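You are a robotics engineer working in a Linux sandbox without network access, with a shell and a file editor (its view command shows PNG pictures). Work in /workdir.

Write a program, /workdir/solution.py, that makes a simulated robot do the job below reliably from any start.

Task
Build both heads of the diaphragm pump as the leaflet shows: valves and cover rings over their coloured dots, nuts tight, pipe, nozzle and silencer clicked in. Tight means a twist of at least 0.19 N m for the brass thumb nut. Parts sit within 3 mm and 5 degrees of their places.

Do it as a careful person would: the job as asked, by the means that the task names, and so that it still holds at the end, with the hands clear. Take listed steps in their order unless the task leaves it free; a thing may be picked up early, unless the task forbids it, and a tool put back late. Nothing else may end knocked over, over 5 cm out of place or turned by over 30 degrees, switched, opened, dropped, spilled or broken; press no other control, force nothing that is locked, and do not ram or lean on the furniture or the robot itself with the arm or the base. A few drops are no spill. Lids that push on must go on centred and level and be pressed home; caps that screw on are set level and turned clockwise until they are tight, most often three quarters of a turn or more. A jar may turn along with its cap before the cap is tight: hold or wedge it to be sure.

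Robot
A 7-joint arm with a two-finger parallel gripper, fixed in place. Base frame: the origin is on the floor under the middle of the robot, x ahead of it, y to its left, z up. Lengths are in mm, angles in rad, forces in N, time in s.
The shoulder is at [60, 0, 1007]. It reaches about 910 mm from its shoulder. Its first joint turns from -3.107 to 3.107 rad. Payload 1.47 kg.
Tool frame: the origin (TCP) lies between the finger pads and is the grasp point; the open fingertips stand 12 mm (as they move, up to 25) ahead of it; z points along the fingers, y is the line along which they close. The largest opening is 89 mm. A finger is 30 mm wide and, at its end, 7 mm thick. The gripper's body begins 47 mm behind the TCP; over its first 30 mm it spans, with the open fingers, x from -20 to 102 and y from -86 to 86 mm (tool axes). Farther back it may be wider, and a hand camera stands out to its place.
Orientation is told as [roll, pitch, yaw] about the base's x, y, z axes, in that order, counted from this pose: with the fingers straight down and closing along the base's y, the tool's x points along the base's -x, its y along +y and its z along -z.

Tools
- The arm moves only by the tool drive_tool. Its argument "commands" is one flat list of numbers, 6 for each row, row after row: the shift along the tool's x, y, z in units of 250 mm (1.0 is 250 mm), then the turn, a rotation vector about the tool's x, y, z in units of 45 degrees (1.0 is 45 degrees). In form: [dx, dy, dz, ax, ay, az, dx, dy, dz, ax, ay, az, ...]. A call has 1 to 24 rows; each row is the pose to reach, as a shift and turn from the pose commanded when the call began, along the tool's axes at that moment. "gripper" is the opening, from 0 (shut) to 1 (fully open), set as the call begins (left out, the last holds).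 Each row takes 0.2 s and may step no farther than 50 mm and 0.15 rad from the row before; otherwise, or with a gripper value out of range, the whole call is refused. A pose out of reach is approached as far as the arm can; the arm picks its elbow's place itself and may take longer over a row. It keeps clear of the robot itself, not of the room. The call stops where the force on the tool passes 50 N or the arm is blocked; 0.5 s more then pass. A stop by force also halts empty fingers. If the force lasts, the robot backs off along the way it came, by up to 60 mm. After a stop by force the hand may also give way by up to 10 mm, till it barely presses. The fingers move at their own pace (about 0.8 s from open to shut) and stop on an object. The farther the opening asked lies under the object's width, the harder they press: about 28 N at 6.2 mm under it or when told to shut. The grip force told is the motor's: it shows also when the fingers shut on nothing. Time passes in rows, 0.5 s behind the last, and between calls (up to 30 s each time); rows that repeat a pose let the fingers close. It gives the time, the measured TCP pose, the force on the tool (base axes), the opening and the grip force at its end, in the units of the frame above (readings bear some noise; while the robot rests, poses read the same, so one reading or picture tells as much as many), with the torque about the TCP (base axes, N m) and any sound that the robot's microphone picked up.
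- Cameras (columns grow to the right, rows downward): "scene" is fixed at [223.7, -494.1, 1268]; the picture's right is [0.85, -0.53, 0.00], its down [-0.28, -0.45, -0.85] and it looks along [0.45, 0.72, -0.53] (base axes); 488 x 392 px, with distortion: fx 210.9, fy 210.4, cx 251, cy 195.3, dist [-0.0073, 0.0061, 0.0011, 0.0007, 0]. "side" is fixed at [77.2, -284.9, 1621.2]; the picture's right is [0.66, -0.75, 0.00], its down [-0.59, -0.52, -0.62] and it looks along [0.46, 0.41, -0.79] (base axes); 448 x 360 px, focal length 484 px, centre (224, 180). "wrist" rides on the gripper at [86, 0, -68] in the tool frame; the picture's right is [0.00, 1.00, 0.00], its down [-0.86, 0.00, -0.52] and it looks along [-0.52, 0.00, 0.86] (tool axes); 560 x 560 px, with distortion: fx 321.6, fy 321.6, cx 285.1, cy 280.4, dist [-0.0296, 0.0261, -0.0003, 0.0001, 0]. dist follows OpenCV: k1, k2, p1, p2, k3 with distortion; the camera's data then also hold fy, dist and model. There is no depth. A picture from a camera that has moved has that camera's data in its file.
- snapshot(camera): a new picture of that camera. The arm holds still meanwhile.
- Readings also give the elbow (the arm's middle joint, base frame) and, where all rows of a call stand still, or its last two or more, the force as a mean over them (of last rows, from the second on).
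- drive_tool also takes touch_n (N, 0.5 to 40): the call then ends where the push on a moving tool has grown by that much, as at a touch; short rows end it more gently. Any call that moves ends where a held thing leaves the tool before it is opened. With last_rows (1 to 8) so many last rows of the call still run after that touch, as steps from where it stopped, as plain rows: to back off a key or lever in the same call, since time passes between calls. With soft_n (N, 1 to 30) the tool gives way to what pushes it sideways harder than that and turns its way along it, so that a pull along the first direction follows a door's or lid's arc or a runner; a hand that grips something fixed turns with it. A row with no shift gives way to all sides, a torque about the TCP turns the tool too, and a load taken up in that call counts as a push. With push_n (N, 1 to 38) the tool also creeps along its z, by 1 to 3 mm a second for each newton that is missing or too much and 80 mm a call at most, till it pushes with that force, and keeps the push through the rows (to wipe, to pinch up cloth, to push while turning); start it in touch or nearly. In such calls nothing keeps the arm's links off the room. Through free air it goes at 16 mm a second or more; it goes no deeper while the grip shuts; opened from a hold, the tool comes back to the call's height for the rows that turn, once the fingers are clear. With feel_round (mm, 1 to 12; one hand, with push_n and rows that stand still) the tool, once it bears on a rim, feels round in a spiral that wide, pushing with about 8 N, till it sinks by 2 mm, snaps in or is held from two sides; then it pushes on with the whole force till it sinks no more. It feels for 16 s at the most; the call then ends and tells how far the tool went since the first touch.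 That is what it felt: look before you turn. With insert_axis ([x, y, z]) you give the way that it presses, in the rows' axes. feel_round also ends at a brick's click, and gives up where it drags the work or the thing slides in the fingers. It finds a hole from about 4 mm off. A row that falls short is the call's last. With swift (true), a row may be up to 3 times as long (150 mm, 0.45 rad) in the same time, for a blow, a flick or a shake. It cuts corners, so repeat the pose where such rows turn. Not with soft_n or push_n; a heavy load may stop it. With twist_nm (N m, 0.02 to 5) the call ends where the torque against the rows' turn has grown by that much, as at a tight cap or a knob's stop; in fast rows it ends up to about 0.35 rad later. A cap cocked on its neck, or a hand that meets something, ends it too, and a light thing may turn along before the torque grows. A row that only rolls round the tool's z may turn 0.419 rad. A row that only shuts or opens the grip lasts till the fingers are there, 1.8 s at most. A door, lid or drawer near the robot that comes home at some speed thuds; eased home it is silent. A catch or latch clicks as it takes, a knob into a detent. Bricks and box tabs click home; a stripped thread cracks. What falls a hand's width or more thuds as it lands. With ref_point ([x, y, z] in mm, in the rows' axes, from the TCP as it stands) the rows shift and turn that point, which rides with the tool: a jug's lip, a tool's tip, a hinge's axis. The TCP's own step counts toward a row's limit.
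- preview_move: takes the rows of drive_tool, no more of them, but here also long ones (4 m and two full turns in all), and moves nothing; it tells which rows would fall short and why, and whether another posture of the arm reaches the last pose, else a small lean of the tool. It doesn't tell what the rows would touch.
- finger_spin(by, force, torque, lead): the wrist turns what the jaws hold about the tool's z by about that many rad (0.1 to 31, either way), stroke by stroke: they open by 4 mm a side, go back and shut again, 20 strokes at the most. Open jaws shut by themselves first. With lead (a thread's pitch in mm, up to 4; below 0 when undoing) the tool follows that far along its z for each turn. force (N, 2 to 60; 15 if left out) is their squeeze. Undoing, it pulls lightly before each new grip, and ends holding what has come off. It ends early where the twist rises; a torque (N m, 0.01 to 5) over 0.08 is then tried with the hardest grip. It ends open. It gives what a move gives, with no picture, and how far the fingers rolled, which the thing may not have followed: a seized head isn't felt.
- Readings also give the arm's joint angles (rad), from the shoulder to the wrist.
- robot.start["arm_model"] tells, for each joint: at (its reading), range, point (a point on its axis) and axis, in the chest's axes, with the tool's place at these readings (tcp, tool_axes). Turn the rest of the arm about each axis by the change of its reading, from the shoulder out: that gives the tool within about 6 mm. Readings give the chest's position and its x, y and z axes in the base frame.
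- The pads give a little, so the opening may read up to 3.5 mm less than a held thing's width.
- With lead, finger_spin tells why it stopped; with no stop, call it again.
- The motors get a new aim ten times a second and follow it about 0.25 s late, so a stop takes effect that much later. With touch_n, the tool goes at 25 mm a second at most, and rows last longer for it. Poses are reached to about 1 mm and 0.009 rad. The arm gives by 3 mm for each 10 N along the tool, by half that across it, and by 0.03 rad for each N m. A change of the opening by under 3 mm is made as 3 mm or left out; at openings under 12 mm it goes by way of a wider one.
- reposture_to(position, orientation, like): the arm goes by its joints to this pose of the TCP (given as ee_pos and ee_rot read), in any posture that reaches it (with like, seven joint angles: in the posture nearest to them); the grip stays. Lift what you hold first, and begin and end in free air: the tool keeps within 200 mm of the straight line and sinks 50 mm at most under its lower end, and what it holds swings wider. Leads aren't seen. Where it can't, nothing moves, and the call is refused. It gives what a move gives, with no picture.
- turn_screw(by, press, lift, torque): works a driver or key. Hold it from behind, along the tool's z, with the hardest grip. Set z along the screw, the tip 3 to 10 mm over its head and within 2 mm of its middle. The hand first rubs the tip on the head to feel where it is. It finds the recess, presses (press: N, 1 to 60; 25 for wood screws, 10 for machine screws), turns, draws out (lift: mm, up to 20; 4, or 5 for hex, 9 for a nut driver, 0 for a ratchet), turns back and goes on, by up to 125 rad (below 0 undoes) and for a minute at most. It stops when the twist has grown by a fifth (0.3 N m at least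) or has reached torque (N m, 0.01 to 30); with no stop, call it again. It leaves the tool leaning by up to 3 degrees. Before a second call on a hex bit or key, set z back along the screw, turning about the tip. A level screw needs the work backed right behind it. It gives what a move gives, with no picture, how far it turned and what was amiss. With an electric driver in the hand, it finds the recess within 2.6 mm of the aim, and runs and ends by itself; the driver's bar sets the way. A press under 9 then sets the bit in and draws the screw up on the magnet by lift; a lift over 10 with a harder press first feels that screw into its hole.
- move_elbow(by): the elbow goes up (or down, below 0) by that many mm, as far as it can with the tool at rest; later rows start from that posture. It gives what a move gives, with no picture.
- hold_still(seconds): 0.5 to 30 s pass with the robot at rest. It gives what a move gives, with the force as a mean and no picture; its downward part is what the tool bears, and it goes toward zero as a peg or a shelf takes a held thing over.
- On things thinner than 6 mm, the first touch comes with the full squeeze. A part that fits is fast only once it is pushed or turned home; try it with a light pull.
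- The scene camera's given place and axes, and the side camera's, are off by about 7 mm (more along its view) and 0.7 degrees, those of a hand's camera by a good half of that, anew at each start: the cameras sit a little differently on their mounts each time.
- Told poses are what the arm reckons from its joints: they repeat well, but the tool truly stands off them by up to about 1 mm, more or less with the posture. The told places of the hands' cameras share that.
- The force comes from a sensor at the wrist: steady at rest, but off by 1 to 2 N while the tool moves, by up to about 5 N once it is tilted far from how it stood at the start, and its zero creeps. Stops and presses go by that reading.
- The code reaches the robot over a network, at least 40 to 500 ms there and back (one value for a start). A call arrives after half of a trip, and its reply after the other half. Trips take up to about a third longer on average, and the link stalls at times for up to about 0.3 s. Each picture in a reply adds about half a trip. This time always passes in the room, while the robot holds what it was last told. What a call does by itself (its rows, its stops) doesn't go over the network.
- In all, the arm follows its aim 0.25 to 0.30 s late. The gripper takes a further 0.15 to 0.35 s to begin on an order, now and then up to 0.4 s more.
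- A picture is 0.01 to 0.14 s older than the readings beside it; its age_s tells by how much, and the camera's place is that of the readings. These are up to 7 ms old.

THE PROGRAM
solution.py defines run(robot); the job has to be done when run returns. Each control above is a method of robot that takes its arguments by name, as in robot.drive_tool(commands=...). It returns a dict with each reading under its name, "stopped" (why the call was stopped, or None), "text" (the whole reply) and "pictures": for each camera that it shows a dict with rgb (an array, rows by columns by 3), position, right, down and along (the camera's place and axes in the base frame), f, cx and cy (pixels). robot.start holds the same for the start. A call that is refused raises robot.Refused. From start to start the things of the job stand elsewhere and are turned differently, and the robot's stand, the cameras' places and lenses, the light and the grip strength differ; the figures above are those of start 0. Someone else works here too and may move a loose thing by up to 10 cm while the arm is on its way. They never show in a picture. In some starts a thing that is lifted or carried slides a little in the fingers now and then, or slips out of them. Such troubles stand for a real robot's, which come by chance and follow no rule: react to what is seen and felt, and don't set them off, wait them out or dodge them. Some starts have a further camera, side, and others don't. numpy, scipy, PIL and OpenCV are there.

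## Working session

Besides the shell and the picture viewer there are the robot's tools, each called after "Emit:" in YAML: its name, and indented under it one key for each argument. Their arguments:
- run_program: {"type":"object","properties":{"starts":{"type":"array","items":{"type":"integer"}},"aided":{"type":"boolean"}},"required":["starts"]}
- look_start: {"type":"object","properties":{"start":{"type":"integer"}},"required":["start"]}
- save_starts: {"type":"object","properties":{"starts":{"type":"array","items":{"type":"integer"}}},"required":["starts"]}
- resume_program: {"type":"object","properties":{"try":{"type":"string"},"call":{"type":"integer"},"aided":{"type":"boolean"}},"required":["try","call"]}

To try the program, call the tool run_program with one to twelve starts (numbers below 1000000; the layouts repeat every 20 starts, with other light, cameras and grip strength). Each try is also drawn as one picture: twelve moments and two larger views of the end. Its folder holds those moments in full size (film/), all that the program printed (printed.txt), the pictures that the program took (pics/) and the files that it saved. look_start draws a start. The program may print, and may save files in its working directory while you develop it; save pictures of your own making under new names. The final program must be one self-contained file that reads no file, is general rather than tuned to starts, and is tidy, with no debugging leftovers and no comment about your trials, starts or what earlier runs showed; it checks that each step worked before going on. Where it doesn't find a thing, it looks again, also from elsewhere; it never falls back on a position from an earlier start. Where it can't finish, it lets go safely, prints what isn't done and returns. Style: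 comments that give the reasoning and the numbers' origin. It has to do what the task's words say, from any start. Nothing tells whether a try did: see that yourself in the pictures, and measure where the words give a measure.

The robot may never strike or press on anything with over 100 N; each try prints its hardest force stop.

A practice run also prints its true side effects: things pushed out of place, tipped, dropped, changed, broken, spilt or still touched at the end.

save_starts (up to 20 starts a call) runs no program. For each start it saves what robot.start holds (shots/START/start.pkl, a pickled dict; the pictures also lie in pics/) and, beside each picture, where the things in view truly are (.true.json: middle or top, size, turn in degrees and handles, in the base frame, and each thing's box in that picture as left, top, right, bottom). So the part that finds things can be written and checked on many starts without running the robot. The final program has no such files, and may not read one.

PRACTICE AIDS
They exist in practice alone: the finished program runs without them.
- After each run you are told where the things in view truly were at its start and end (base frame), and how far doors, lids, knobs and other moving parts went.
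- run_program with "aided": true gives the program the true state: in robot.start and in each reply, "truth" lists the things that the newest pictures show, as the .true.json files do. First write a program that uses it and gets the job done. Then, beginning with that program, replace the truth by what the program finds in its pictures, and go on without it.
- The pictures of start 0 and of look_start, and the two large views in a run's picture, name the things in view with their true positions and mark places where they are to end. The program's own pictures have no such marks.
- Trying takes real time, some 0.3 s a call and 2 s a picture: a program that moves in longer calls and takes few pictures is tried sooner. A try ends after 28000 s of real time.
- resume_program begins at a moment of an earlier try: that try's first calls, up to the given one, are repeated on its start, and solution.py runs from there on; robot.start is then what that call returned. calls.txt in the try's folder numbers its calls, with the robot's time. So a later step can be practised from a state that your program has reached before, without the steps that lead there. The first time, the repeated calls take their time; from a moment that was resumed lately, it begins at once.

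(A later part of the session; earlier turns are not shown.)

```bash
cd /workdir; cat src/40_arm.py src/50_planning.py
```

```text
# ---------------------------------------------------------------------------
# The arm
# ---------------------------------------------------------------------------

FULL_GAP = 89.0
EMPTY_GAP = 7.0                         # wider than a stud, narrower than any part
FINGERS_DOWN = np.diag([-1.0, 1.0, -1.0])
SHOULDER = np.array([60.0, 0.0, 1007.0])
SHORTEST, LONGEST = 150.0, 635.0        # the stretch that is used, short of the elbow's stops
LIGHT_TOUCH = 4.5                       # N; the reading is off by up to 2 N while the tool moves
FOREARM = surface(*post(0, 0, -250, 50, 60)[0], 40)
GIVE = np.array([0.15, 0.15, 0.3])      # mm for each N, by the data sheet


class Trouble(Exception):
    """A step did not go as it should."""


def tip_reach(gap):
    """How far the fingertips stand ahead of the TCP.

    The fingers swing on 55 mm links: 12 mm when open, 25 mm at the most.
    """
    return np.sqrt(55 ** 2 - (gap / 2 - 9) ** 2) - 30


@lru_cache(maxsize=None)
def hand_shape(gap):
    """The fingers and the body in the tool frame; the fingers' steps were measured by touch."""
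    tip, pad, widest = tip_reach(gap), gap / 2, 66 + 0.23 * gap
    solids = box((-20, -widest, -77), (20, widest, -47))
    for below, above, thick, wide in ((0, 6, 7, 15), (6, 42, 16, 15), (42, 55, 24, 20),
                                      (55, 59, 32, 20), (59, 63, 40, 20), (63, tip + 47, 48, 20)):
        outer = min(pad + thick, widest)
        if above > below:
            solids += box((-wide, pad, tip - above), (wide, outer, tip - below))
            solids += box((-wide, -outer, tip - above), (wide, -pad, tip - below))
    return Shape([], solids)


def hand_solids(gap):
    """The fingers, the body and the camera's bracket; the housing (felt at x = -56); the camera and the wrist."""
    return (hand_shape(gap).solids + box((20, -20, -77), (110, 20, -62)), box((-61, -62, -140), (45, 62, -77)),
            box((45, -20, -122), (110, 20, -77)) + box((-61, -62, -290), (45, 62, -140)))


@lru_cache(maxsize=None)
def hand_points(gap):
    """Points on the whole hand; near the fingers they are too close together to miss a stud."""
    return np.concatenate([surface(*solid, spacing)
                           for solids, spacing in zip(hand_solids(gap), (5, 7, 15)) for solid in solids])


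@lru_cache(maxsize=None)
def fingertip_points(gap):
    return hand_points(gap)[hand_points(gap)[:, 2] > tip_reach(gap) - 12]


@lru_cache(maxsize=None)
def hand_corners(gap):
    return np.concatenate([surface(*solid, 1000) for solids in hand_solids(gap) for solid in solids])


def tool_pose(position, yaw, pitch=0.0, roll=0.0):
    """The fingers point down; the camera looks toward yaw, and straight down at a pitch of 0.54."""
    return pose_of(position, Rotation.from_euler("ZYX", [yaw, pitch, roll]).as_matrix() @ FINGERS_DOWN)


def tool_angles(pose):
    """Yaw, pitch and roll."""
    return Rotation.from_matrix(pose[:3, :3] @ FINGERS_DOWN).as_euler("ZYX")


def bearing(position):
    return np.arctan2(position[1] - SHOULDER[1], position[0] - SHOULDER[0])


def radius_of(pose):
    return np.linalg.norm(pose[:2, 3] - SHOULDER[:2])


def angle_about(axis, start, end):
    return np.arctan2(axis @ np.cross(start, end), start @ end)


def posture(pose):
    """The joint angles for a tool pose with the elbow straight up, and the stretch of the two long links.

    Lengths and bends are from the arm's model. The forearm ends 76 mm off the
    tool's axis, on a side that depends on its own direction, hence the rounds.
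    """
    upper_arm, forearm = 297.7, 351.2
    fingers, wrist = pose[:3, 2], apply(pose, (0, 0, -246.7)) - SHOULDER
    ahead = unit(wrist * [1, 1, 0])
    for _ in range(5):
        outward = unit(ahead - (ahead @ fingers) * fingers)
        end = wrist - 76 * outward
        stretch, turn = np.linalg.norm(end), np.arctan2(end[1], end[0])
        at_shoulder, at_wrist = (np.arccos(np.clip((a * a + stretch ** 2 - b * b) / (2 * a * stretch), -1, 1))
                                 for a, b in ((upper_arm, forearm), (forearm, upper_arm)))
        slope = np.arccos(end[2] / stretch)
        upper, lower = slope - at_shoulder - 0.177, slope + at_wrist + 0.2225
        ahead = np.array([np.sin(lower) * np.cos(turn), np.sin(lower) * np.sin(turn), np.cos(lower)])
    roll = angle_about(ahead, np.array([-np.sin(turn), np.cos(turn), 0]), np.cross(ahead, fingers))
    return np.array([turn, upper, 0, lower - upper, roll, np.arccos(ahead @ fingers),
                     angle_about(fingers, outward, pose[:3, 0])]), stretch


def is_easy(pose):
    """Whether the arm holds the pose freely.

    Leaning back by 0.75, the elbow meets the mast on the robot's stand. The wrist
    locks where the sixth joint is straight and flips over beyond that; the seventh stops at 3.05.
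    """
    joints, stretch = posture(pose)
    return (SHORTEST <= stretch <= LONGEST + 1 and joints[1] > -0.68
            and abs(joints[4]) < 1.7 and 0.3 < joints[5] < 2.6 and abs(joints[6]) < 2.9)


def arm_points(pose, gap):
    """Points on the hand, and on a forearm 120 mm thick, which comes low when the hand leans."""
    turn, upper, _, bend = posture(pose)[0][:4]
    forearm = frame(yaw=turn) @ tilted(0, upper + bend)
    outward = unit(forearm[:3, 2] - (forearm[:3, 2] @ pose[:3, 2]) * pose[:3, 2])
    forearm[:3, 3] = apply(pose, (0, 0, -246.7)) - 76 * outward
    return np.vstack([apply(pose, hand_points(round(gap))), apply(forearm, FOREARM)])


def drawn_in(pose, by):
    """The pose moved toward the robot on the level."""
    angle = bearing(pose[:3, 3])
    return frame(-by * np.cos(angle), -by * np.sin(angle)) @ pose


def within_reach(pose):
    """The pose moved toward the robot or away from it, as far as the arm's stretch needs."""
    for _ in range(3):
        stretch = posture(pose)[1]
        pose = drawn_in(pose, stretch - np.clip(stretch, SHORTEST + 5, LONGEST))
    return pose


def aimed_at(point, distance, wrist, pitch):
    """The tool pose whose camera looks at point from that distance, with about that angle in the last joint."""
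    camera = tool_pose((0, 0, 0), bearing(point) + PI - wrist, pitch) @ MOUNT
    return within_reach(frame(*(point - distance * camera[:3, 2] - camera[:3, 3])) @ camera @ inverse(MOUNT))


def path_between(start, goal, step, turn_step=0.12):
    """Poses on a straight line up to goal; the hand turns the way that the last joint allows."""
    angles = tool_angles(start)
    change, shift = tool_angles(goal) - angles, goal[:3, 3] - start[:3, 3]
    joints = posture(goal)[0] - posture(start)[0]
    change[0] = joints[0] - joints[6] + wrap(change[0] - joints[0] + joints[6])
    # The wrist, 250 mm behind the tool, cuts 3 mm off the arc where the fingers' direction turns by 0.3.
    lean = max(np.linalg.norm(pose[:2, 2]) for pose in (start, goal))
    sway = np.linalg.norm(change * (lean, 1, 1))
    count = int(np.ceil(max(np.linalg.norm(shift) / step, np.linalg.norm(change) / turn_step, sway / 0.3, 1)))
    return [tool_pose(start[:3, 3] + shift * share, *(angles + change * share))
            for share in np.arange(1, count + 1) / count]


class Arm:
    """Moves by absolute poses.

    Rows count from the commanded pose, which is kept as aim: the arm lands
    within 0.3 mm of it at random, so correcting by the readings would only add noise.
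    """

    def __init__(self, robot):
        self.robot = robot
        self.correction = np.eye(4)
        self.holds = False      # whether a part should be in the fingers
        self.snaps = 0          # how many push fits have been heard to snap
        # The tool's reading stands a steady millimetre or so off the pose that
        # the pictures tell; the first pictures measure that offset.
        self.offsets, self.offset = [], np.zeros(6)
        self.note(robot.start)

    def note(self, reply, aim=None):
        """Takes in a reply's readings. Returns why the call was stopped, or None."""
        self.reply = reply
        self.gap = reply["finger_gap"]
        self.force = np.array(reply["contact_force"], float)
        self.snaps += "snap" in str(reply.get("heard"))
        turn = Rotation.from_rotvec(self.offset[3:]) * Rotation.from_euler("xyz", reply["ee_rot"])
        self.pose = pose_of(np.array(reply["ee_pos"]) + self.offset[:3], turn.as_matrix() @ FINGERS_DOWN)
        self.aim = self.pose if aim is None or reply.get("stopped") else aim
        if self.holds and (self.gap < EMPTY_GAP or "left the tool" in (reply.get("stopped") or "")):
            self.holds = False
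            raise Trouble("the part slipped out of the fingers")
        return reply.get("stopped")

    @property
    def position(self):
        return self.pose[:3, 3]

    def look(self):
        """A picture, once the arm has come to rest."""
        self.note(self.robot.hold_still(seconds=0.5), self.aim)
        view = View(self.robot.snapshot(camera="wrist")["pictures"]["wrist"], self.gap, self.correction)
        read = Rotation.from_euler("xyz", self.reply["ee_rot"]).as_matrix() @ FINGERS_DOWN
        self.offsets.append(np.r_[view.tool[:3, 3] - self.reply["ee_pos"],
                                  Rotation.from_matrix(view.tool[:3, :3] @ read.T).as_rotvec()])
        log("    offset", self.offsets[-1] * [1, 1, 1, 1000, 1000, 1000])  #DEV
        self.pose = view.tool
        return view

    def drive(self, poses, **options):
        """One call through these poses. Returns why it stopped early, or None."""
        back = inverse(self.aim)
        rows = [np.r_[step[:3, 3] / 250, Rotation.from_matrix(step[:3, :3]).as_rotvec() / (PI / 4)]
                for step in (back @ pose for pose in poses)]
        reply = self.robot.drive_tool(commands=np.ravel(rows).tolist(), **options)
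        is_short = "out of reach" in reply["text"]
        stopped = self.note(reply, None if is_short or "push_n" in options else poses[-1])
        log("   drive", len(rows), options, self.position, self.position - poses[-1][:3, 3], self.force, self.gap, np.array(self.reply["joint angles"])[[2, 3, 6]], extra(self.reply))  #DEV
        if is_short:
            raise Trouble("a pose was out of reach")
        return stopped

    def move(self, goal, step=40.0, **options):
        """Goes to goal, step mm a row. Returns why it stopped early, or None."""
        while True:
            path = path_between(self.aim, goal, step)
            # The last pose is repeated, so that the lagging arm has arrived when it is read.
            stopped = self.drive(path + path[-1:] if len(path) < 24 else path[:22], **options)
            if stopped or len(path) < 24:
                return stopped

    def go(self, goal, step=40.0, **options):
        """A move on which nothing should be met."""
        stopped = self.move(goal, step, **options)
        if stopped:
            raise Trouble(f"a move was stopped: {stopped}")

    def shift(self, by):
        """Shifts the aim, so that a push which is already there is kept."""
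        return self.drive([frame(*by) @ self.aim] * 2)

    def set_gap(self, gap):
        self.drive([self.aim], gripper=float(np.clip(gap / FULL_GAP, 0, 1)))

    def swing(self, goal):
        """Goes to goal by the joints. Rows would let the elbow drift sideways and down."""
        self.offset = np.mean(self.offsets, axis=0) if self.offsets else self.offset
        read = pose_of(goal[:3, 3] - self.offset[:3], Rotation.from_rotvec(-self.offset[3:]).as_matrix() @ goal[:3, :3])
        try:
            stopped = self.note(self.robot.reposture_to(
                position=read[:3, 3].tolist(), orientation=tool_angles(read)[::-1].tolist(),
                like=posture(goal)[0].tolist()), goal)
        except self.robot.Refused:
            # Close to the robot there may be no way by the joints; rows steer the elbow round the mast.
            stopped = self.move(goal)
        log("   swing", self.position, self.position - goal[:3, 3], self.gap, np.array(self.reply["joint angles"]) - posture(goal)[0], self.reply["clock"], extra(self.reply))  #DEV
        if stopped:
            raise Trouble(f"a move was stopped: {stopped}")

    def glide(self, goal):
        """Swings to goal in legs so short that they stay within about 6 mm of the straight line."""
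        for pose in path_between(self.aim, goal, 120, 0.9):
            self.swing(pose)


# ---------------------------------------------------------------------------
# Choosing grips
# ---------------------------------------------------------------------------

HOVER = 25      # mm between the fingertips and a part while the camera looks at it
# The robot's own column, as wide as it looks in the pictures.
COLUMN = (Shape([], post(30, 0, 0, 1100, 110)), np.eye(4))


class Grip:
    """A way to hold a part: tool is the tool's pose in the part's frame, width what the fingers close on."""

    def __init__(self, kind, tool, width, margin, cost, is_upright=False, suits_fitting=False):
        self.kind, self.tool, self.width = kind, tool, width
        self.is_upright, self.suits_fitting = is_upright, suits_fitting
        self.opening, self.release = round(width + 2 * margin), round(width + 6)
        self.cost = cost + 0.4 * (6 - margin)

    def retreat(self, pose, room):
        """The shift that takes the fingertips room mm clear of the part at pose.

        It goes straight up, or else along the fingers, which may reach under the part.
        """
        tool = pose @ self.tool
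        way = np.array([0, 0, 1.0]) if self.is_upright else -tool[:3, 2]
        depth = np.max((apply(pose, self.kind.shape.skin) - apply(tool, (0, 0, tip_reach(self.width)))) @ way)
        return frame(*way * (depth + room))


@lru_cache(maxsize=None)
def upright_grips(kind):
    """The grips from above, the best first. The fingers close along the part's x (the pipe's y).

    The cost rises as the hold gets shallower, more slanted or more off
    centre. Only the plates can be taken off centre or with a roll.
    """
    grips = []
    rolls, alongs = ((0, -0.12, 0.12), (0, -25, 25)) if kind.is_plate else ((0,), (0,))
    yaws = (0,) if kind is PIPE else (PI / 2, -PI / 2) if kind.period == 2 * PI else (PI / 2,)
    for tips, margin, pitch, roll, along, yaw in product(kind.tips, (6, 3), np.arange(-5, 6) * 0.15, rolls, alongs, yaws):
        # A rolled hand keeps its lower finger 2 mm off the bench.
        height = max(tips, 2 + abs(np.sin(roll)) * (kind.width / 2 + margin + 7))
        # A pitched hand moves sideways till the part is near the fingertips' lower corner.
        shift = along + np.clip(27 * pitch, -8, 8)
        tool = tool_pose((0, 0, height), yaw, pitch, roll) @ frame(shift, 0, -tip_reach(kind.width))
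        cost = 0.15 * (height - kind.tips[0]) + 6 * abs(pitch) + 20 * abs(roll) + 0.06 * abs(along)
        # A nut is spun about the tool's axis, so it has to be held square.
        suits_fitting = roll == 0 and along == 0 and abs(pitch) < (0.1 if kind is NUT else 0.2)
        grips.append(Grip(kind, tool, kind.width, margin, cost, True, suits_fitting))
    return sorted(grips, key=lambda grip: grip.cost)


def hold_grips(kind):
    """The grips from all round the holds; the hold lies depth mm up the pad and across mm off its middle."""
    for (point, axis, width), angle in product(kind.holds, np.arange(0, 2 * PI, 0.1)):
        hold = frame(*point) @ tilted(0, PI / 4 * axis) @ tool_pose((0, 0, 0), PI / 2, angle)
        off_centre = np.linalg.norm(point - kind.middle) / kind.radius
        for across, depth, margin in product((0, -5, 5, -8, 8, -11, 11), (3.5, 5, 8, 13), (6, 3)):
            tool = hold.copy()
            tool[:3, 3] = apply(hold, (across, 0, depth - tip_reach(width)))
            yield Grip(kind, tool, width, margin, 8 + 2 * off_centre + 6 / depth + 0.06 * abs(across))


def lean_cost(tool, width, bench):
    """How awkward the hand's lean is; infinite if its shut fingers or its camera would touch the bench."""
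    if tool[2, 2] > -0.3 or abs(tool[2, 1]) > 0.35:
        return np.inf
    lowest = tool[2, 3] + np.min(hand_corners(round(width)) @ tool[2, :3]) - bench
    return 2 * np.arccos(min(-tool[2, 2], 1)) ** 4 + np.exp(1.2 - lowest) if lowest > 1.2 else np.inf


def pose_cost(tool, gap, obstacles, target):
    """How awkward a tool pose is; infinite if it is out of reach or the hand would touch something.

    Everything stands on the bench, so the way straight down to a free pose is free too.
    target is the place that the camera should see from 30 mm higher.
    """
    if not is_easy(tool):
        return np.inf
    room = clearances(arm_points(tool, gap), obstacles, 14)
    if np.any(room < 1):
        return np.inf
    eye = apply(raised(tool, 30), MOUNT[:3, 3])
    hidden = any(shape.hides(apply(inverse(pose), [target]), apply(inverse(pose), eye), 0)[0]
                 for shape, pose in obstacles)
    return 3 * np.sum(np.exp(-room / 4)) + (posture(tool)[0][6] / 2.7) ** 4 + 3 * hidden


def passes_part(grip):
    """Whether the hand gets past the part itself, and the fingers then meet only its hold."""
    skin = apply(inverse(grip.tool), grip.kind.shape.skin)
    swept = np.vstack([skin + (0, 0, way) for way in range(0, 60, 6)])
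    return grip.is_upright or not (hand_shape(grip.opening).distances(swept, 2)
                                   or hand_shape(round(grip.width + 3)).distances(skin, 0.5))


class Site:
    """A place where the hand takes or leaves a part, with the things round it.

    frames are those of the part that its symmetry makes equal.
    """

    def __init__(self, kind, pose, obstacles, bench, seat=None):
        self.kind, self.pose, self.obstacles, self.bench, self.seat = kind, pose, obstacles, bench, seat
        self.frames = [pose @ frame(yaw=yaw) for yaw in np.arange(0, 2 * PI - 0.01, kind.period or PI / 12)]
        if kind.is_reversible and lean_of(pose) > 0.1:
            self.frames += [turned @ kind.flip for turned in self.frames]
        top = apply(pose, kind.shape.skin)[:, 2].max()
        self.target = np.r_[apply(pose, kind.middle)[:2], pose[2, 3] + seat.entry - kind.below + 1 if seat else top]
        self.neighbours = [thing for thing in obstacles if clearance(apply(pose, kind.shape.corners), [thing], 50) < 50]
        self.rated = {}

    def cost_of(self, grip, pose):
        tool, gap = pose @ grip.tool, grip.release if self.seat else grip.opening
        cost = lean_cost(tool, grip.width, self.bench)
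        # Most grips fail at the fingertips, which are quick to test.
        if cost == np.inf or clearance(apply(tool, fingertip_points(gap)), self.neighbours, 1) < 1:
            return np.inf
        cost += pose_cost(tool, gap, self.obstacles, self.target)
        if cost < np.inf and not grip.is_upright:
            cost += pose_cost(grip.retreat(pose, HOVER) @ tool, gap, self.obstacles, self.target) / 4
        return cost

    def rate(self, grip):
        """The cost of the grip here, and the part's frame in which it costs that."""
        if grip not in self.rated:
            self.rated[grip] = min(((self.cost_of(grip, pose), pose) for pose in self.frames), key=itemgetter(0))
        return self.rated[grip]


class Plan:
    """The best upright grip that suits all the sites; poses are the part's frames there."""

    def __init__(self, sites):
        self.sites, self.cost, self.grip, self.poses = sites, np.inf, None, []
        is_fitting = any(site.seat for site in sites)
        for grip in upright_grips(sites[0].kind):
            if grip.suits_fitting or not is_fitting:
                cost = grip.cost
                for site in sites:
                    cost += site.rate(grip)[0] if cost < self.cost else 0
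                if cost < self.cost:
                    self.cost, self.grip, self.poses = cost, grip, [site.rate(grip)[1] for site in sites]


@lru_cache(maxsize=None)
def ways_to_rest(kind):
    """For each of its rests: all (cost, grip, part's frame) to hold it so over the origin of a bare bench."""
    grips, ways = upright_grips(kind) + list(hold_grips(kind)), []
    for tilts in kind.rests:
        rated = []
        for choice, tilt in enumerate(tilts):
            pose = resting(kind, tilted(tilt))
            rated += [(grip.cost + choice + lean_cost(turned @ grip.tool, grip.width, 0), grip, turned)
                      for turned in (pose, pose @ frame(yaw=PI)) for grip in grips]
        ways.append(sorted((way for way in rated if way[0] < np.inf), key=itemgetter(0)))
    return ways


def best_way(ways, site):
    """Of these ways to put a part down, the (grip, frame) that best suits taking it at site, or None."""
    least, best = np.inf, None
    for cost, grip, pose in ways:
        if cost < least and cost + site.rate(grip)[0] < least and passes_part(grip):
            least, best = cost + site.rate(grip)[0], (grip, pose)
    return best


@lru_cache(maxsize=None)
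def turning_grips(kind, rest):
    """The best few grips to turn the part from that rest to the one before it, where nothing is in the way.

    A quarter turn needs the whole range of the hand: it leans about 60 degrees
    with the camera up, and about 30 with the camera down.
    """
    after, before = ways_to_rest(kind)[rest - 1:rest + 1]
    onward = {grip: cost for cost, grip, _ in reversed(after)}
    both = sorted(((cost + onward[grip], grip) for cost, grip, _ in before if grip in onward), key=itemgetter(0))
    return list(islice((grip for _, grip in both if passes_part(grip)), 8))
```

```bash
cd /workdir; cat src/60_bench.py
```

```text
# ---------------------------------------------------------------------------
# What stands where
# ---------------------------------------------------------------------------

class Part:
    """A part that is not fitted yet; pocket is its place on the tray, as long as it stands there."""

    def __init__(self, kind, pose, pocket=None):
        self.kind, self.pose, self.pocket = kind, pose, pocket
        self.is_fast = False        # whether it has been screwed tight or has snapped in
        self.pressings = 0

    @property
    def is_upright(self):
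        return lean_of(self.pose) < 0.1


def assembly_of(seats):
    shape = CASE
    for seat in seats:
        shape = shape.joined(seat.kind.shape, seat.offset)
    return shape


class Bench:
    """The poses of the crankcase, the tray, the leaflet and the parts.

    The loose parts' poses are known; the lost ones have the pose where they were last, or None.
    """

    def __init__(self):
        self.steps, self.fitted = leaflet_steps(), []
        self.z, self.case, self.tray, self.leaflets = BENCH_Z, None, None, []
        self.is_measured = False        # whether z and the camera have been calibrated
        self.loose, self.lost = [Part(kind, None, np.array([x, y, TRAY_H])) for kind, x, y in POCKETS], []
        self.first_views, self.first_things, self.work_area = None, None, None
        self.searched = []      # places where a close look has found nothing

    def open_seats(self):
        """Those of the first step that is not done."""
        steps = ([seat for seat in step if seat not in self.fitted] for step in self.steps)
        return next((seats for seats in steps if seats), [])

    def things(self, without=None, fitted=None):
        """The shapes and poses of all that the hand can pass over."""
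        things = ([(assembly_of(self.fitted if fitted is None else fitted), self.case), (TRAY, self.tray)]
                  + [(part.kind.shape, part.pose) for part in self.loose if part is not without])
        return [(shape, pose) for shape, pose in things if pose is not None]

    def walls(self):
        """What the hand has to go round."""
        return [(LEAFLET, pose) for pose in self.leaflets] + [COLUMN]

    def obstacles(self, without=None, fitted=None):
        return self.things(without, fitted) + self.walls()

    def middles(self):
        return np.array([apply(part.pose, part.kind.middle) for part in self.loose]
                        + [apply(self.case @ seat.pose, seat.kind.middle) for seat in self.fitted]).reshape(-1, 3)

    def take(self, part):
        self.loose, self.lost = ([other for other in parts if other is not part] for parts in (self.loose, self.lost))
        part.pocket = None

    def lose(self, part, pose):
        self.take(part)
        part.pose = pose
        self.lost.append(part)

    def leave(self, part, pose):
        self.take(part)
        part.pose = pose
        self.loose.append(part)

    # -- Reading a survey ---------------------------------------------------

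    def find_case(self, views, correction):
        """Tries where it stood before, then the places that look like it, with the plates that it bears.

        The arm's errors differ with its posture, so each survey gets a camera
        correction of its own, which is returned.
        """
        plates = [item for seat in self.fitted if seat.kind.is_plate for item in shifted(seat.kind.patches, seat.offset)]
        pattern = Pattern(CASE_PATCHES + plates, DECK + 20 * bool(plates), 4, 2 * PI, (0.6, 1, 1), border=3)
        guesses = [pose for _, pose in candidates(views, pattern, self.z, 0.3)[:40]]
        for guess in guesses if self.case is None else [self.case] + guesses:
            found, case, share = calibrate(views, assembly_of(self.fitted), guess, correction, 1)
            log("   case?", guess[:2, 3], np.degrees(yaw_of(guess)), share, found[:3, 3])  #DEV
            # The pump shows over 0.8 of its edges, other places under 0.3.
            if share > 0.55:
                # A close look is better than a survey, which may be 3 mm off.
                if self.case is None or apart(case, self.case) > 4 or abs(yaw_of(inverse(case) @ self.case)) > 0.02:
                    self.case = frame(*case[:2, 3], self.z, yaw_of(case))
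                return found
        raise Trouble("the crankcase was not found")

    def find_tray(self, views):
        """Finds the leaflet, and the tray with the parts that stand in it."""
        others = [(assembly_of(self.fitted), self.case)]
        self.leaflets = find_leaflet(views, self.z, others) or self.leaflets
        others += self.walls()
        parts, shape, patches = [part for part in self.loose if part.pocket is not None], TRAY, TRAY_PATCHES
        for part in parts:
            shape, patches = shape.joined(part.kind.shape, part.pocket), patches + shifted(part.kind.patches, part.pocket)
        known = Fit(views, shape, self.tray, [3, 3, 0, 0, 0, 0.03], others) if self.tray is not None else None
        found = [known.pose] if known and known.share > 0.6 else find(
            views, shape, Pattern(patches, TRAY_H + 5, 4, 2 * PI), self.z, others, 1)
        if not found:
            raise Trouble("the tray was not found")
        self.tray = found[0]
        for part in parts:
            part.pose = self.tray @ frame(*part.pocket)

    def find_parts(self, views):
        """Finds the parts as they were laid out; the larger go first, since they bear spots like the small ones."""
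        wanted = [seat.kind for step in self.steps for seat in step]
        for kind in (BLUE_COVER, SILVER_COVER, BLOCK, NUT, GREEN_VALVE, RED_VALVE):
            log("  find", kind.name)  #DEV
            poses = find(views, kind.shape, kind.pattern, self.z, self.obstacles(), wanted.count(kind))
            self.loose += [Part(kind, pose) for pose in poses]
            self.lost += [Part(kind, None) for _ in range(wanted.count(kind) - len(poses))]
        self.first_views, self.first_things = views, self.things()
        # Whatever lies within the ring of these things is bench.
        corners = [apply(pose, (s * 210, 0, 0))[:2] for pose in self.leaflets for s in SIDES]
        self.work_area = cv2.convexHull(np.float32([pose[:2, 3] for _, pose in self.first_things] + corners))

    def check_parts(self, views):
        """Gives up the parts that a later survey doesn't show in their places."""
        for part in list(self.loose):
            fit = Fit(views, part.kind.shape, part.pose, [2, 2, 0, 0, 0, 0.02], self.obstacles(part),
                      level_pivot(part.kind, part.pose), (3, 2, 1.5))
            log("   check", part.kind.name, part.pose[:2, 3], fit.step[:2], fit.share, fit.count)  #DEV
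            if fit.share < 0.5 or np.linalg.norm(fit.step[:2]) > 4:
                self.lose(part, part.pose)

    def likely_feet(self, views, part):
        """Where to look for a lost part, the likeliest place first.

        That is where its colours show now and didn't at first, on the bench or
        on top of something, and not far from where it was last.
        """
        pattern, things = part.kind.pattern, self.things()
        scores, yaws = match_pattern(views, pattern, self.z, things + self.walls(), things)
        before = match_pattern(self.first_views, pattern, self.z, self.first_things + self.walls(), self.first_things)[0]
        scores -= 0.5 * np.maximum(cv2.dilate(before, np.ones((5, 5))), 0)
        last, rated = None, []
        if part.pose is not None:
            last = foot_of(part.kind, part.pose)
            last[2] = min(last[2], ground(last[:1], last[1:2], self.z, things)[0])
            seats = [self.case @ seat.pose for seat in self.open_seats() if seat.kind is part.kind]
            rated = [(0.3, last)] + [(0.6, foot_of(part.kind, seat)) for seat in seats if apart(seat, part.pose) < 8]
        for score, pose in peaks(scores, yaws, pattern, self.z, 0.15):
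            if radius_of(pose) < 850:
                foot = np.r_[pose[:2, 3], ground(pose[:1, 3], pose[1:2, 3], self.z, things)]
                rated.append((score - (0 if last is None else np.linalg.norm(foot - last) / 800), foot))
        rated = [(score - 0.3 * sum(np.linalg.norm(foot - other) < 8 for other in self.searched), foot)
                 for score, foot in rated]
        log("   likely", part.kind.name, [(round(float(a), 2), b.round().tolist()) for a, b in sorted(rated, key=itemgetter(0), reverse=True)[:5]])  #DEV
        return [foot for _, foot in sorted(rated, key=itemgetter(0), reverse=True)]

    # -- Choosing the next move ---------------------------------------------

    def site_of(self, part, fitted=None):
        return Site(part.kind, part.pose, self.obstacles(part, fitted), self.z)

    def seat_site(self, seat, part):
        return Site(seat.kind, self.case @ seat.pose, self.obstacles(part), self.z, seat)

    def seat_under(self, part):
        """The open seat that the part has already entered, or None."""
        for seat in self.open_seats():
            off = inverse(self.case @ seat.pose) @ part.pose
            is_turned = part.kind.period and abs(wrap(yaw_of(off) * 2 * PI / part.kind.period)) > 0.2
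            if (seat.kind is part.kind and part.is_upright and not is_turned
                    and np.linalg.norm(off[:2, 3]) < 3.5 and off[2, 3] < seat.rest + 2.5):
                return seat
        return None

    def choose(self):
        """A part for an open seat, and the plan to fit it (None if it has to be moved aside first).

        A fallen part goes first; then the one nearest to the crankcase, since
        the heads will only grow over it. One that is awkward to take waits till its neighbours are gone.
        """
        seats = self.open_seats()
        parts = sorted((part for part in self.loose if any(seat.kind is part.kind for seat in seats)),
                       key=lambda part: (part.is_upright, clearance(part.pose[None, :3, 3], [(CASE, self.case)], 1000)))
        if not parts:
            raise Trouble(f"no {seats[0].kind.name} was found")
        options = []
        for part in parts:
            source = self.site_of(part)
            plan = min((Plan([source, self.seat_site(seat, part)]) for seat in seats if seat.kind is part.kind),
                       key=lambda plan: plan.cost)
            if not plan.grip and (not part.is_upright or Plan([source]).grip):
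                return part, None
            if plan.grip and plan.grip.cost + source.rate(plan.grip)[0] < 4.5:
                return part, plan
            options.append((part, plan))
        part, plan = min(options, key=lambda option: option[1].cost)
        return part, plan if plan.grip else None

    def crowded_part(self):
        """A part that is clearly easier to take now than when its step comes, or None."""
        for number, step in enumerate(self.steps):
            built = [seat for earlier in self.steps[:number] for seat in earlier]
            for part in self.loose:
                if part.pocket is None and part.kind in [seat.kind for seat in step]:
                    later = Plan([self.site_of(part, built)]).cost
                    if later > 3 and Plan([self.site_of(part)]).cost < later - 1:
                        return part
        return None

    def free_spots(self, part):
        """Costs and poses of spots with room round them, well inside the work area and easy to reach."""
        obstacles, rated = self.obstacles(part), []
        for x, y in product(range(0, 700, 20), range(-600, 600, 20)):
            spot, inside = frame(x, y, self.z), cv2.pointPolygonTest(self.work_area, (x, y), True)
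            if inside > 15 and 280 < radius_of(spot) < 640:
                room = clearance(np.array([[x, y, self.z + 10]]), obstacles, min(inside + 60, 110))
                if room > part.kind.radius + 6:
                    rated.append((0.001 * apart(spot, part.pose) - 0.05 * room, spot))
        spots = []
        for cost, spot in sorted(rated, key=itemgetter(0)):
            if all(apart(spot, other) > 45 for _, other in spots):
                spots.append((cost, spot))
        return spots[:14]

    def place_for(self, part, grip, pose, rest=None):
        """The best place to leave the part from that grip, or None; pose is its frame over the bench's origin.

        With rest given, the next move counts too: fitting the part, or turning it further.
        """
        seat = next(seat for step in self.steps for seat in step if seat.kind is part.kind and seat not in self.fitted)
        obstacles, target = self.obstacles(part), self.seat_site(seat, part)
        sites = [(cost, Site(part.kind, spot @ frame(yaw=yaw) @ pose, obstacles, self.z))
                 for cost, spot in self.free_spots(part) for yaw in np.arange(16) * PI / 8]
        rated = sorted(((cost + site.cost_of(grip, site.pose), site) for cost, site in sites), key=itemgetter(0))
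        rated, options = [(cost, site) for cost, site in rated if cost < np.inf], []
        for cost, site in rated if rest is not None else ():
            if len(options) < 6:
                cost += (min(site.rate(onward)[0] for onward in turning_grips(part.kind, rest)) if rest
                         else Plan([site, target]).cost)
                options += [(cost, site)] if cost < np.inf else []
        return min(options or rated, key=itemgetter(0))[1].pose if rated else None

    def plan_aside(self, part):
        """A grip, and the part's frames where it lies and on a free spot; or None if it can't be taken.

        It ends as nearly upright as one grip can turn it.
        """
        source = self.site_of(part)
        for rest, ways in enumerate(ways_to_rest(part.kind)):
            grip, pose = best_way(ways, source) or (None, None)
            end = self.place_for(part, grip, pose, rest) if grip else None
            if end is not None:
                log("   aside plan", rest, grip.cost, source.rate(grip)[0], grip.width, [np.degrees(tool_angles(q @ grip.tool)).round() for q in (source.rate(grip)[1], end)])  #DEV
                return grip, source.rate(grip)[1], end
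        return None

    def neighbours(self, part):
        """The loose parts that may keep the fingers off it, the nearest first."""
        skin = apply(part.pose, part.kind.shape.skin)
        rated = [(clearance(skin, [(other.kind.shape, other.pose)], 40), other) for other in self.loose]
        return [other for room, other in sorted(rated, key=itemgetter(0)) if room < 40 and other is not part]
```

```bash
cd /workdir; sed -n 1,270p src/70_building.py
```

```text
# ---------------------------------------------------------------------------
# Building the pump
# ---------------------------------------------------------------------------

# Where the camera looks down from: distance from the shoulder, bearing in
# degrees and the last joint's angle. Near the robot the hand is turned
# sideways, so that the fingers don't hide the bench's front edge.
SURVEY = [(400, 62, 1.3), (310, 22, 1.3), (310, -12, -1.3), (400, -42, -1.3),
          (610, -28, 0), (610, -3, 0), (610, 22, 0), (610, 47, 0)]
SURVEY_HEIGHT = 470.0
# Views of the crankcase from all round: distance, the last joint's angle and pitch.
CALIBRATION = [(260, -1.6, 0.54), (230, -1.9, -0.1), (230, 0, 0), (240, 1.9, -0.1), (230, 1.6, 0.5)]
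# Views of a fallen part from four sides and from above: the last joint's angle and pitch.
ALL_ROUND = [(-2.3, -0.2), (-0.8, -0.2), (0.8, -0.2), (1.5, 0.5), (2.3, -0.2)]
ROOM = 18                       # mm kept from things on the way; three times what a swing may stray
TOLERANCE = 3.0                 # mm: the task's
NUT_TORQUE = 0.25               # N m: a third over what the task calls tight
SNAP_FORCE = 47.0               # N: push fits take up to 45, and the arm stops at 50
PATIENCE = 20                   # moves in a row that fit no part; a trouble counts as three


class Builder:
    def __init__(self, robot):
        self.robot, self.arm, self.bench = robot, Arm(robot), Bench()
        self.part, self.grip, self.held = None, None, None      # the part in the fingers, and its pose in the tool frame
        self.surveys, self.free_force = 0, np.zeros(3)

    # -- Getting about ------------------------------------------------------

    def moving_points(self, pose):
        points = arm_points(pose, self.arm.gap)
        return np.vstack([points, apply(pose @ self.held, self.part.kind.shape.skin)]) if self.part else points

    def clear_height(self, pose, things):
        """The tool's height, from this pose upward, at which the hand and its part pass clear of things.

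        An empty hand keeps over the pump. A part is carried low, so that it wouldn't fall
        far, but higher than any loose part, since those may have been moved.
        """
        floor = self.bench.z + (COVER_H + 10 if self.part else assembly_of(self.bench.fitted).top + 20)
        pose = raised(pose, max(floor - self.moving_points(pose)[:, 2].min(), 0))
        while clearance(self.moving_points(pose), things, ROOM) < ROOM:
            pose = raised(pose, 15)
        return pose[2, 3]

    def rise(self):
        arm = self.arm
        height = self.clear_height(arm.pose, self.bench.things())
        if height > arm.position[2] + 1:
            arm.go(within_reach(at_height(arm.aim, height)), 25)

    def corners_to(self, goal, level):
        """The way on the level. The hand straightens where its lean would strain the arm, and draws in round the leaflet."""
        def way():
            return [pose for ends in zip(corners, corners[1:]) for pose in path_between(*ends, 30)][:-1]

        corners = [within_reach(at_height(pose, level)) for pose in (self.arm.aim, goal)]
        if not all(map(is_easy, way())):
            corners[1:1] = [within_reach(tool_pose(pose[:3, 3], tool_angles(pose)[0])) for pose in corners]
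        leaflets, middle = [(LEAFLET, pose) for pose in self.bench.leaflets], len(corners) // 2
        if any(clearance(self.moving_points(pose), leaflets, 15) < 15 for pose in way()):
            corners[middle:middle] = [drawn_in(pose, max(radius_of(pose) - 480, 0))
                                      for pose in corners[middle - 1:middle + 1]]
        return corners

    def travel(self, goal, gap=None):
        """Up, across in steps that rise before what is in the way, and gently down to goal."""
        arm, things = self.arm, self.bench.things()
        self.rise()
        if gap:
            arm.set_gap(gap)
        level = arm.position[2] if self.part else self.clear_height(at_height(arm.pose, self.bench.z), things)
        corners = self.corners_to(goal, level)
        for last, corner in zip(corners, corners[1:]):
            for pose in path_between(last, corner, 15):
                height = self.clear_height(at_height(pose, level), things)
                if height > level + 1:
                    if apart(arm.aim, last) > 5 or np.abs(arm.aim - last)[:3, :3].max() > 0.05:
                        arm.glide(within_reach(at_height(last, level)))
                    arm.go(within_reach(at_height(last, height)), 25)
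                last, level = pose, max(level, height)
            arm.glide(within_reach(at_height(corner, level)))
        arm.go(goal, 20, touch_n=LIGHT_TOUCH + 1.5)

    # -- Looking ------------------------------------------------------------

    def survey(self):
        """Maps the bench, and searches for the parts that are lost."""
        bench, views = self.bench, self.survey_views()
        correction = bench.find_case(views, self.arm.correction)
        if not bench.is_measured:
            self.calibrate(correction)
            for view in views:
                view.camera = view.told @ self.arm.correction
        bench.find_tray(views)
        if bench.first_views:
            bench.check_parts(views)
        else:
            bench.find_parts(views)
        check_map(self)  #DEV
        for part in list(bench.lost):
            for foot in bench.likely_feet(views, part)[:4]:
                if self.examine(part, foot):
                    break
                bench.searched.append(foot)

    def survey_views(self):
        """Each further survey looks from somewhat different places."""
        arm = self.arm
        nearer, turn = ((0, 0), (45, 9), (-25, -9))[self.surveys % 3]
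        self.surveys += 1
        poses = []
        for radius, degrees, wrist in SURVEY:
            angle = np.radians(degrees + turn)
            point = np.r_[SHOULDER[:2] + (radius - nearer) * np.array([np.cos(angle), np.sin(angle)]), self.bench.z]
            poses.append(aimed_at(point, SURVEY_HEIGHT, wrist, 0.54))
        self.rise()
        arm.glide(within_reach(tool_pose((*arm.position[:2], poses[0][2, 3]), tool_angles(arm.pose)[0])))
        arm.set_gap(0)
        views = []
        for pose in poses:
            arm.swing(pose)
            views.append(arm.look())
        return views

    def calibrate(self, correction):
        """Measures the wrist camera's mount and the bench's height on the crankcase."""
        arm, bench = self.arm, self.bench
        arm.set_gap(FULL_GAP)
        views = []
        for distance, wrist, pitch in CALIBRATION:
            arm.glide(aimed_at(bench.case[:3, 3] + (0, 0, 80), distance, wrist, pitch))
            views.append(arm.look())
        correction, case, share = calibrate(views, CASE, bench.case, correction, 20)
        log("calibrated", correction[:3, 3], case[:3, 3], np.degrees(yaw_of(case)), share)  #DEV
        if share < 0.6:
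            raise Trouble("the camera could not be calibrated")
        arm.correction, bench.z, bench.case = correction, case[2, 3], frame(*case[:3, 3], yaw_of(case))
        bench.is_measured = True

    def look_round(self, foot, kind):
        """Close views from all round, each as near as the hand can get over a part that may stand on end."""
        views, obstacles = [], self.bench.obstacles()
        for wrist, pitch in ALL_ROUND:
            for distance in np.arange(150 + 2 * kind.radius, 400, 25):
                pose = aimed_at(foot + (0, 0, kind.radius / 2), distance, wrist, pitch)
                points = arm_points(pose, FULL_GAP)
                if (is_easy(pose) and points[:, 2].min() > foot[2] + 2 * kind.radius + ROOM
                        and clearance(points, obstacles, ROOM) == ROOM):
                    self.travel(pose, FULL_GAP)
                    views.append(self.arm.look())
                    break
        return views

    def examine(self, part, foot):
        """Looks for a lost part near foot and measures how it lies. Returns whether it is there."""
        bench, kind = self.bench, part.kind
        views = self.look_round(foot, kind)
        if len(views) < 2:
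            return False
        fit = locate(views, kind, foot, bench.obstacles(), bench.middles())
        pose = settled(kind, fit.pose, bench.z)
        if kind.is_plate and not colours_suit(views, kind, pose):
            pose = pose @ frame(yaw=PI)
        is_there = fit.share > 0.6 and fit.count > 40 and colours_suit(views, kind, pose)
        log("EXAMINED", kind.name, foot, apply(pose, kind.middle), np.degrees(lean_of(pose)), fit.share, fit.count, len(views), is_there)  #DEV
        for view in views[:2]: overlay(view, [(kind.shape, pose, bench.obstacles())], f"examined{views.index(view)}")  #DEV
        if is_there:
            bench.leave(part, pose)
        return is_there

    def measure_held(self, view):
        """Measures how the held part has slid along the fingers. Returns whether it was seen.

        It may also tip about the line between the pads. One view can hardly
        tell that from its distance, so a tip counts only if it suits clearly better.
        """
        pads = inverse(self.held) @ frame(z=tip_reach(self.arm.gap) - 4)
        straight, tipped = (max((Fit([view], self.part.kind.shape, view.tool @ frame(z=slide) @ self.held,
                                     [0.08, 0.1, 2, 0.002, tip, 0.004], pivot=pads) for slide in (0, 3, 6, 9)),
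                                key=lambda fit: fit.share) for tip in (0.002, 0.1))
        fit = tipped if tipped.share > straight.share + 0.12 else straight
        shape = self.part.kind.shape; log("  tipped?", tipped.step * DEG, tipped.share, straight.share)  #DEV
        log("in hand", (inverse(view.tool) @ fit.pose - self.held)[:3, 3], fit.step[3:] * 57.3, fit.share, fit.count)  #DEV
        if fit.share < 0.5: overlay(view, [(shape, fit.pose, ())], "askew")  #DEV
        if fit.share > 0.4:
            self.held = inverse(view.tool) @ fit.pose
        return fit.share > 0.25

    def measure_seat(self, view, seat, others):
        """The seat's pose. Blocks and covers have 0.7 mm of play on the studs, so their holes are measured too."""
        bench = self.bench
        whole = Fit([view], assembly_of(bench.fitted), bench.case, [3, 3, 0.7, 0, 0, 0.02], others,
                    reaches=(8, 5, 3, 2, 1.5))
        log("pump", whole.step * DEG, whole.share, whole.count)  #DEV
        if whole.share < 0.4:
            overlay(view, [(assembly_of(bench.fitted), whole.pose, others)], "nocase")  #DEV
            raise Trouble("the crankcase is no longer where it was seen")
        bench.case = at_height(whole.pose, bench.z)
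        origins, spread = [], [0.6, 0.6, 0, 0, 0, 0.004]
        for guide in seat.guides:
            rest = assembly_of(other for other in bench.fitted if other is not guide)
            fit = Fit([view], guide.kind.shape, whole.pose @ guide.pose, spread, [(rest, whole.pose), *others],
                      reaches=(3, 2, 1.5))
            origins.append(apply(fit.pose, seat.offset - guide.offset))
            log("guide", fit.step * DEG, fit.share, fit.count)  #DEV
        if not seat.guides:
            rest = [(other.kind.shape, whole.pose @ other.pose) for other in bench.fitted]
            whole = Fit([view], CASE, whole.pose, spread, rest + list(others), reaches=(3, 2, 1.5))
            origins.append(apply(whole.pose, seat.offset))
            log("guide", whole.step * DEG, whole.share, whole.count)  #DEV
        return frame(*np.mean(origins, axis=0), yaw_of(whole.pose))

    def measure_seated(self, part, seat):
        """Measures a part that has been left in its seat. Returns its height over it."""
        bench, shape, view = self.bench, part.kind.shape, self.arm.look()
        target = self.measure_seat(view, seat, [(shape, part.pose)])
        others = [(assembly_of(bench.fitted), target @ inverse(seat.pose))]
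        fit = max((Fit([view], shape, raised(target, lift), [0.4, 0.4, 3, 0, 0, 0.005], others) for lift in (0, 4, 8)),
                  key=lambda fit: fit.share)
        height = fit.pose[2, 3] - target[2, 3]
        log("SEATED", seat.kind.name, fit.step[:2], height, fit.share, fit.count)  #DEV
        if fit.share < 0.5 or abs(height) > seat.rest + 2: overlay(view, [(shape, fit.pose, others)], "seated")  #DEV
        if fit.share < 0.4 or not -TOLERANCE < height < seat.rest + TOLERANCE or not colours_suit([view], part.kind, fit.pose):
            bench.lose(part, part.pose)
            raise Trouble(f"the {part.kind.name} does not sit right")
        part.pose = fit.pose
        return height

    # -- Taking and leaving -------------------------------------------------

    def pick(self, part, grip, pose):
        """Takes the part, whose frame is at pose, and lifts it off the bench or out of its pocket."""
        arm, hover = self.arm, grip.retreat(pose, HOVER) @ pose @ grip.tool
        self.travel(hover, grip.opening)
        try:
            pose = self.close_on(part, grip, pose)
        except Trouble:
            self.bench.lose(part, pose)
            arm.set_gap(grip.opening)
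            arm.move(hover, 5, touch_n=8)
            raise
        self.bench.take(part)
        self.part, self.grip, self.held = part, grip, inverse(arm.pose) @ pose
        part.pose, part.is_fast, arm.holds = pose, False, True
        arm.go(raised(arm.aim, part.kind.below + 6), 4)

    def close_on(self, part, grip, pose):
        """Measures the part from where the hand hovers, and grips it. Returns its pose in the shut fingers."""
        arm, kind, others = self.arm, part.kind, self.bench.obstacles(part)
        pivot, turn = level_pivot(kind, pose), 0 if part.is_upright and not kind.period else 0.05
        views = [arm.look()]
        seen = Fit(views, kind.shape, pose, [4, 4, 0, 0, 0, turn], others, pivot, (12, 7, 4, 2, 1.5))
        log("seen", kind.name, seen.step * DEG, seen.share, seen.count, "grip", np.round(tool_angles(grip.tool), 2), grip.opening)  #DEV
        if seen.share < 0.5 or not colours_suit(views, kind, seen.pose):
            overlay(views[0], [(kind.shape, seen.pose, others)], "unseen")  #DEV
            raise Trouble(f"the {kind.name} is no longer where it was seen")
        grasp = seen.pose @ grip.tool
        arm.go(grip.retreat(seen.pose, 8) @ grasp, 5, touch_n=LIGHT_TOUCH)
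        # Low grips come within 2 mm of the bench, so the fingers may touch it at the very end.
        if arm.move(grasp, 4, touch_n=LIGHT_TOUCH) and np.linalg.norm(arm.position - grasp[:3, 3]) > 2:
            raise Trouble(f"the fingers met something on their way to the {kind.name}")
        # Two views from different heights tell the part's height, which one alone would mix up with its x.
        views.append(arm.look())
        seen = Fit(views, kind.shape, seen.pose, [1, 1, 0.7, 0, 0, turn], others, pivot)
        arm.set_gap(0)
        log("gripped", seen.step * DEG, seen.share, arm.gap, arm.force)  #DEV
        if abs(arm.gap - grip.width) > 3.5:
```

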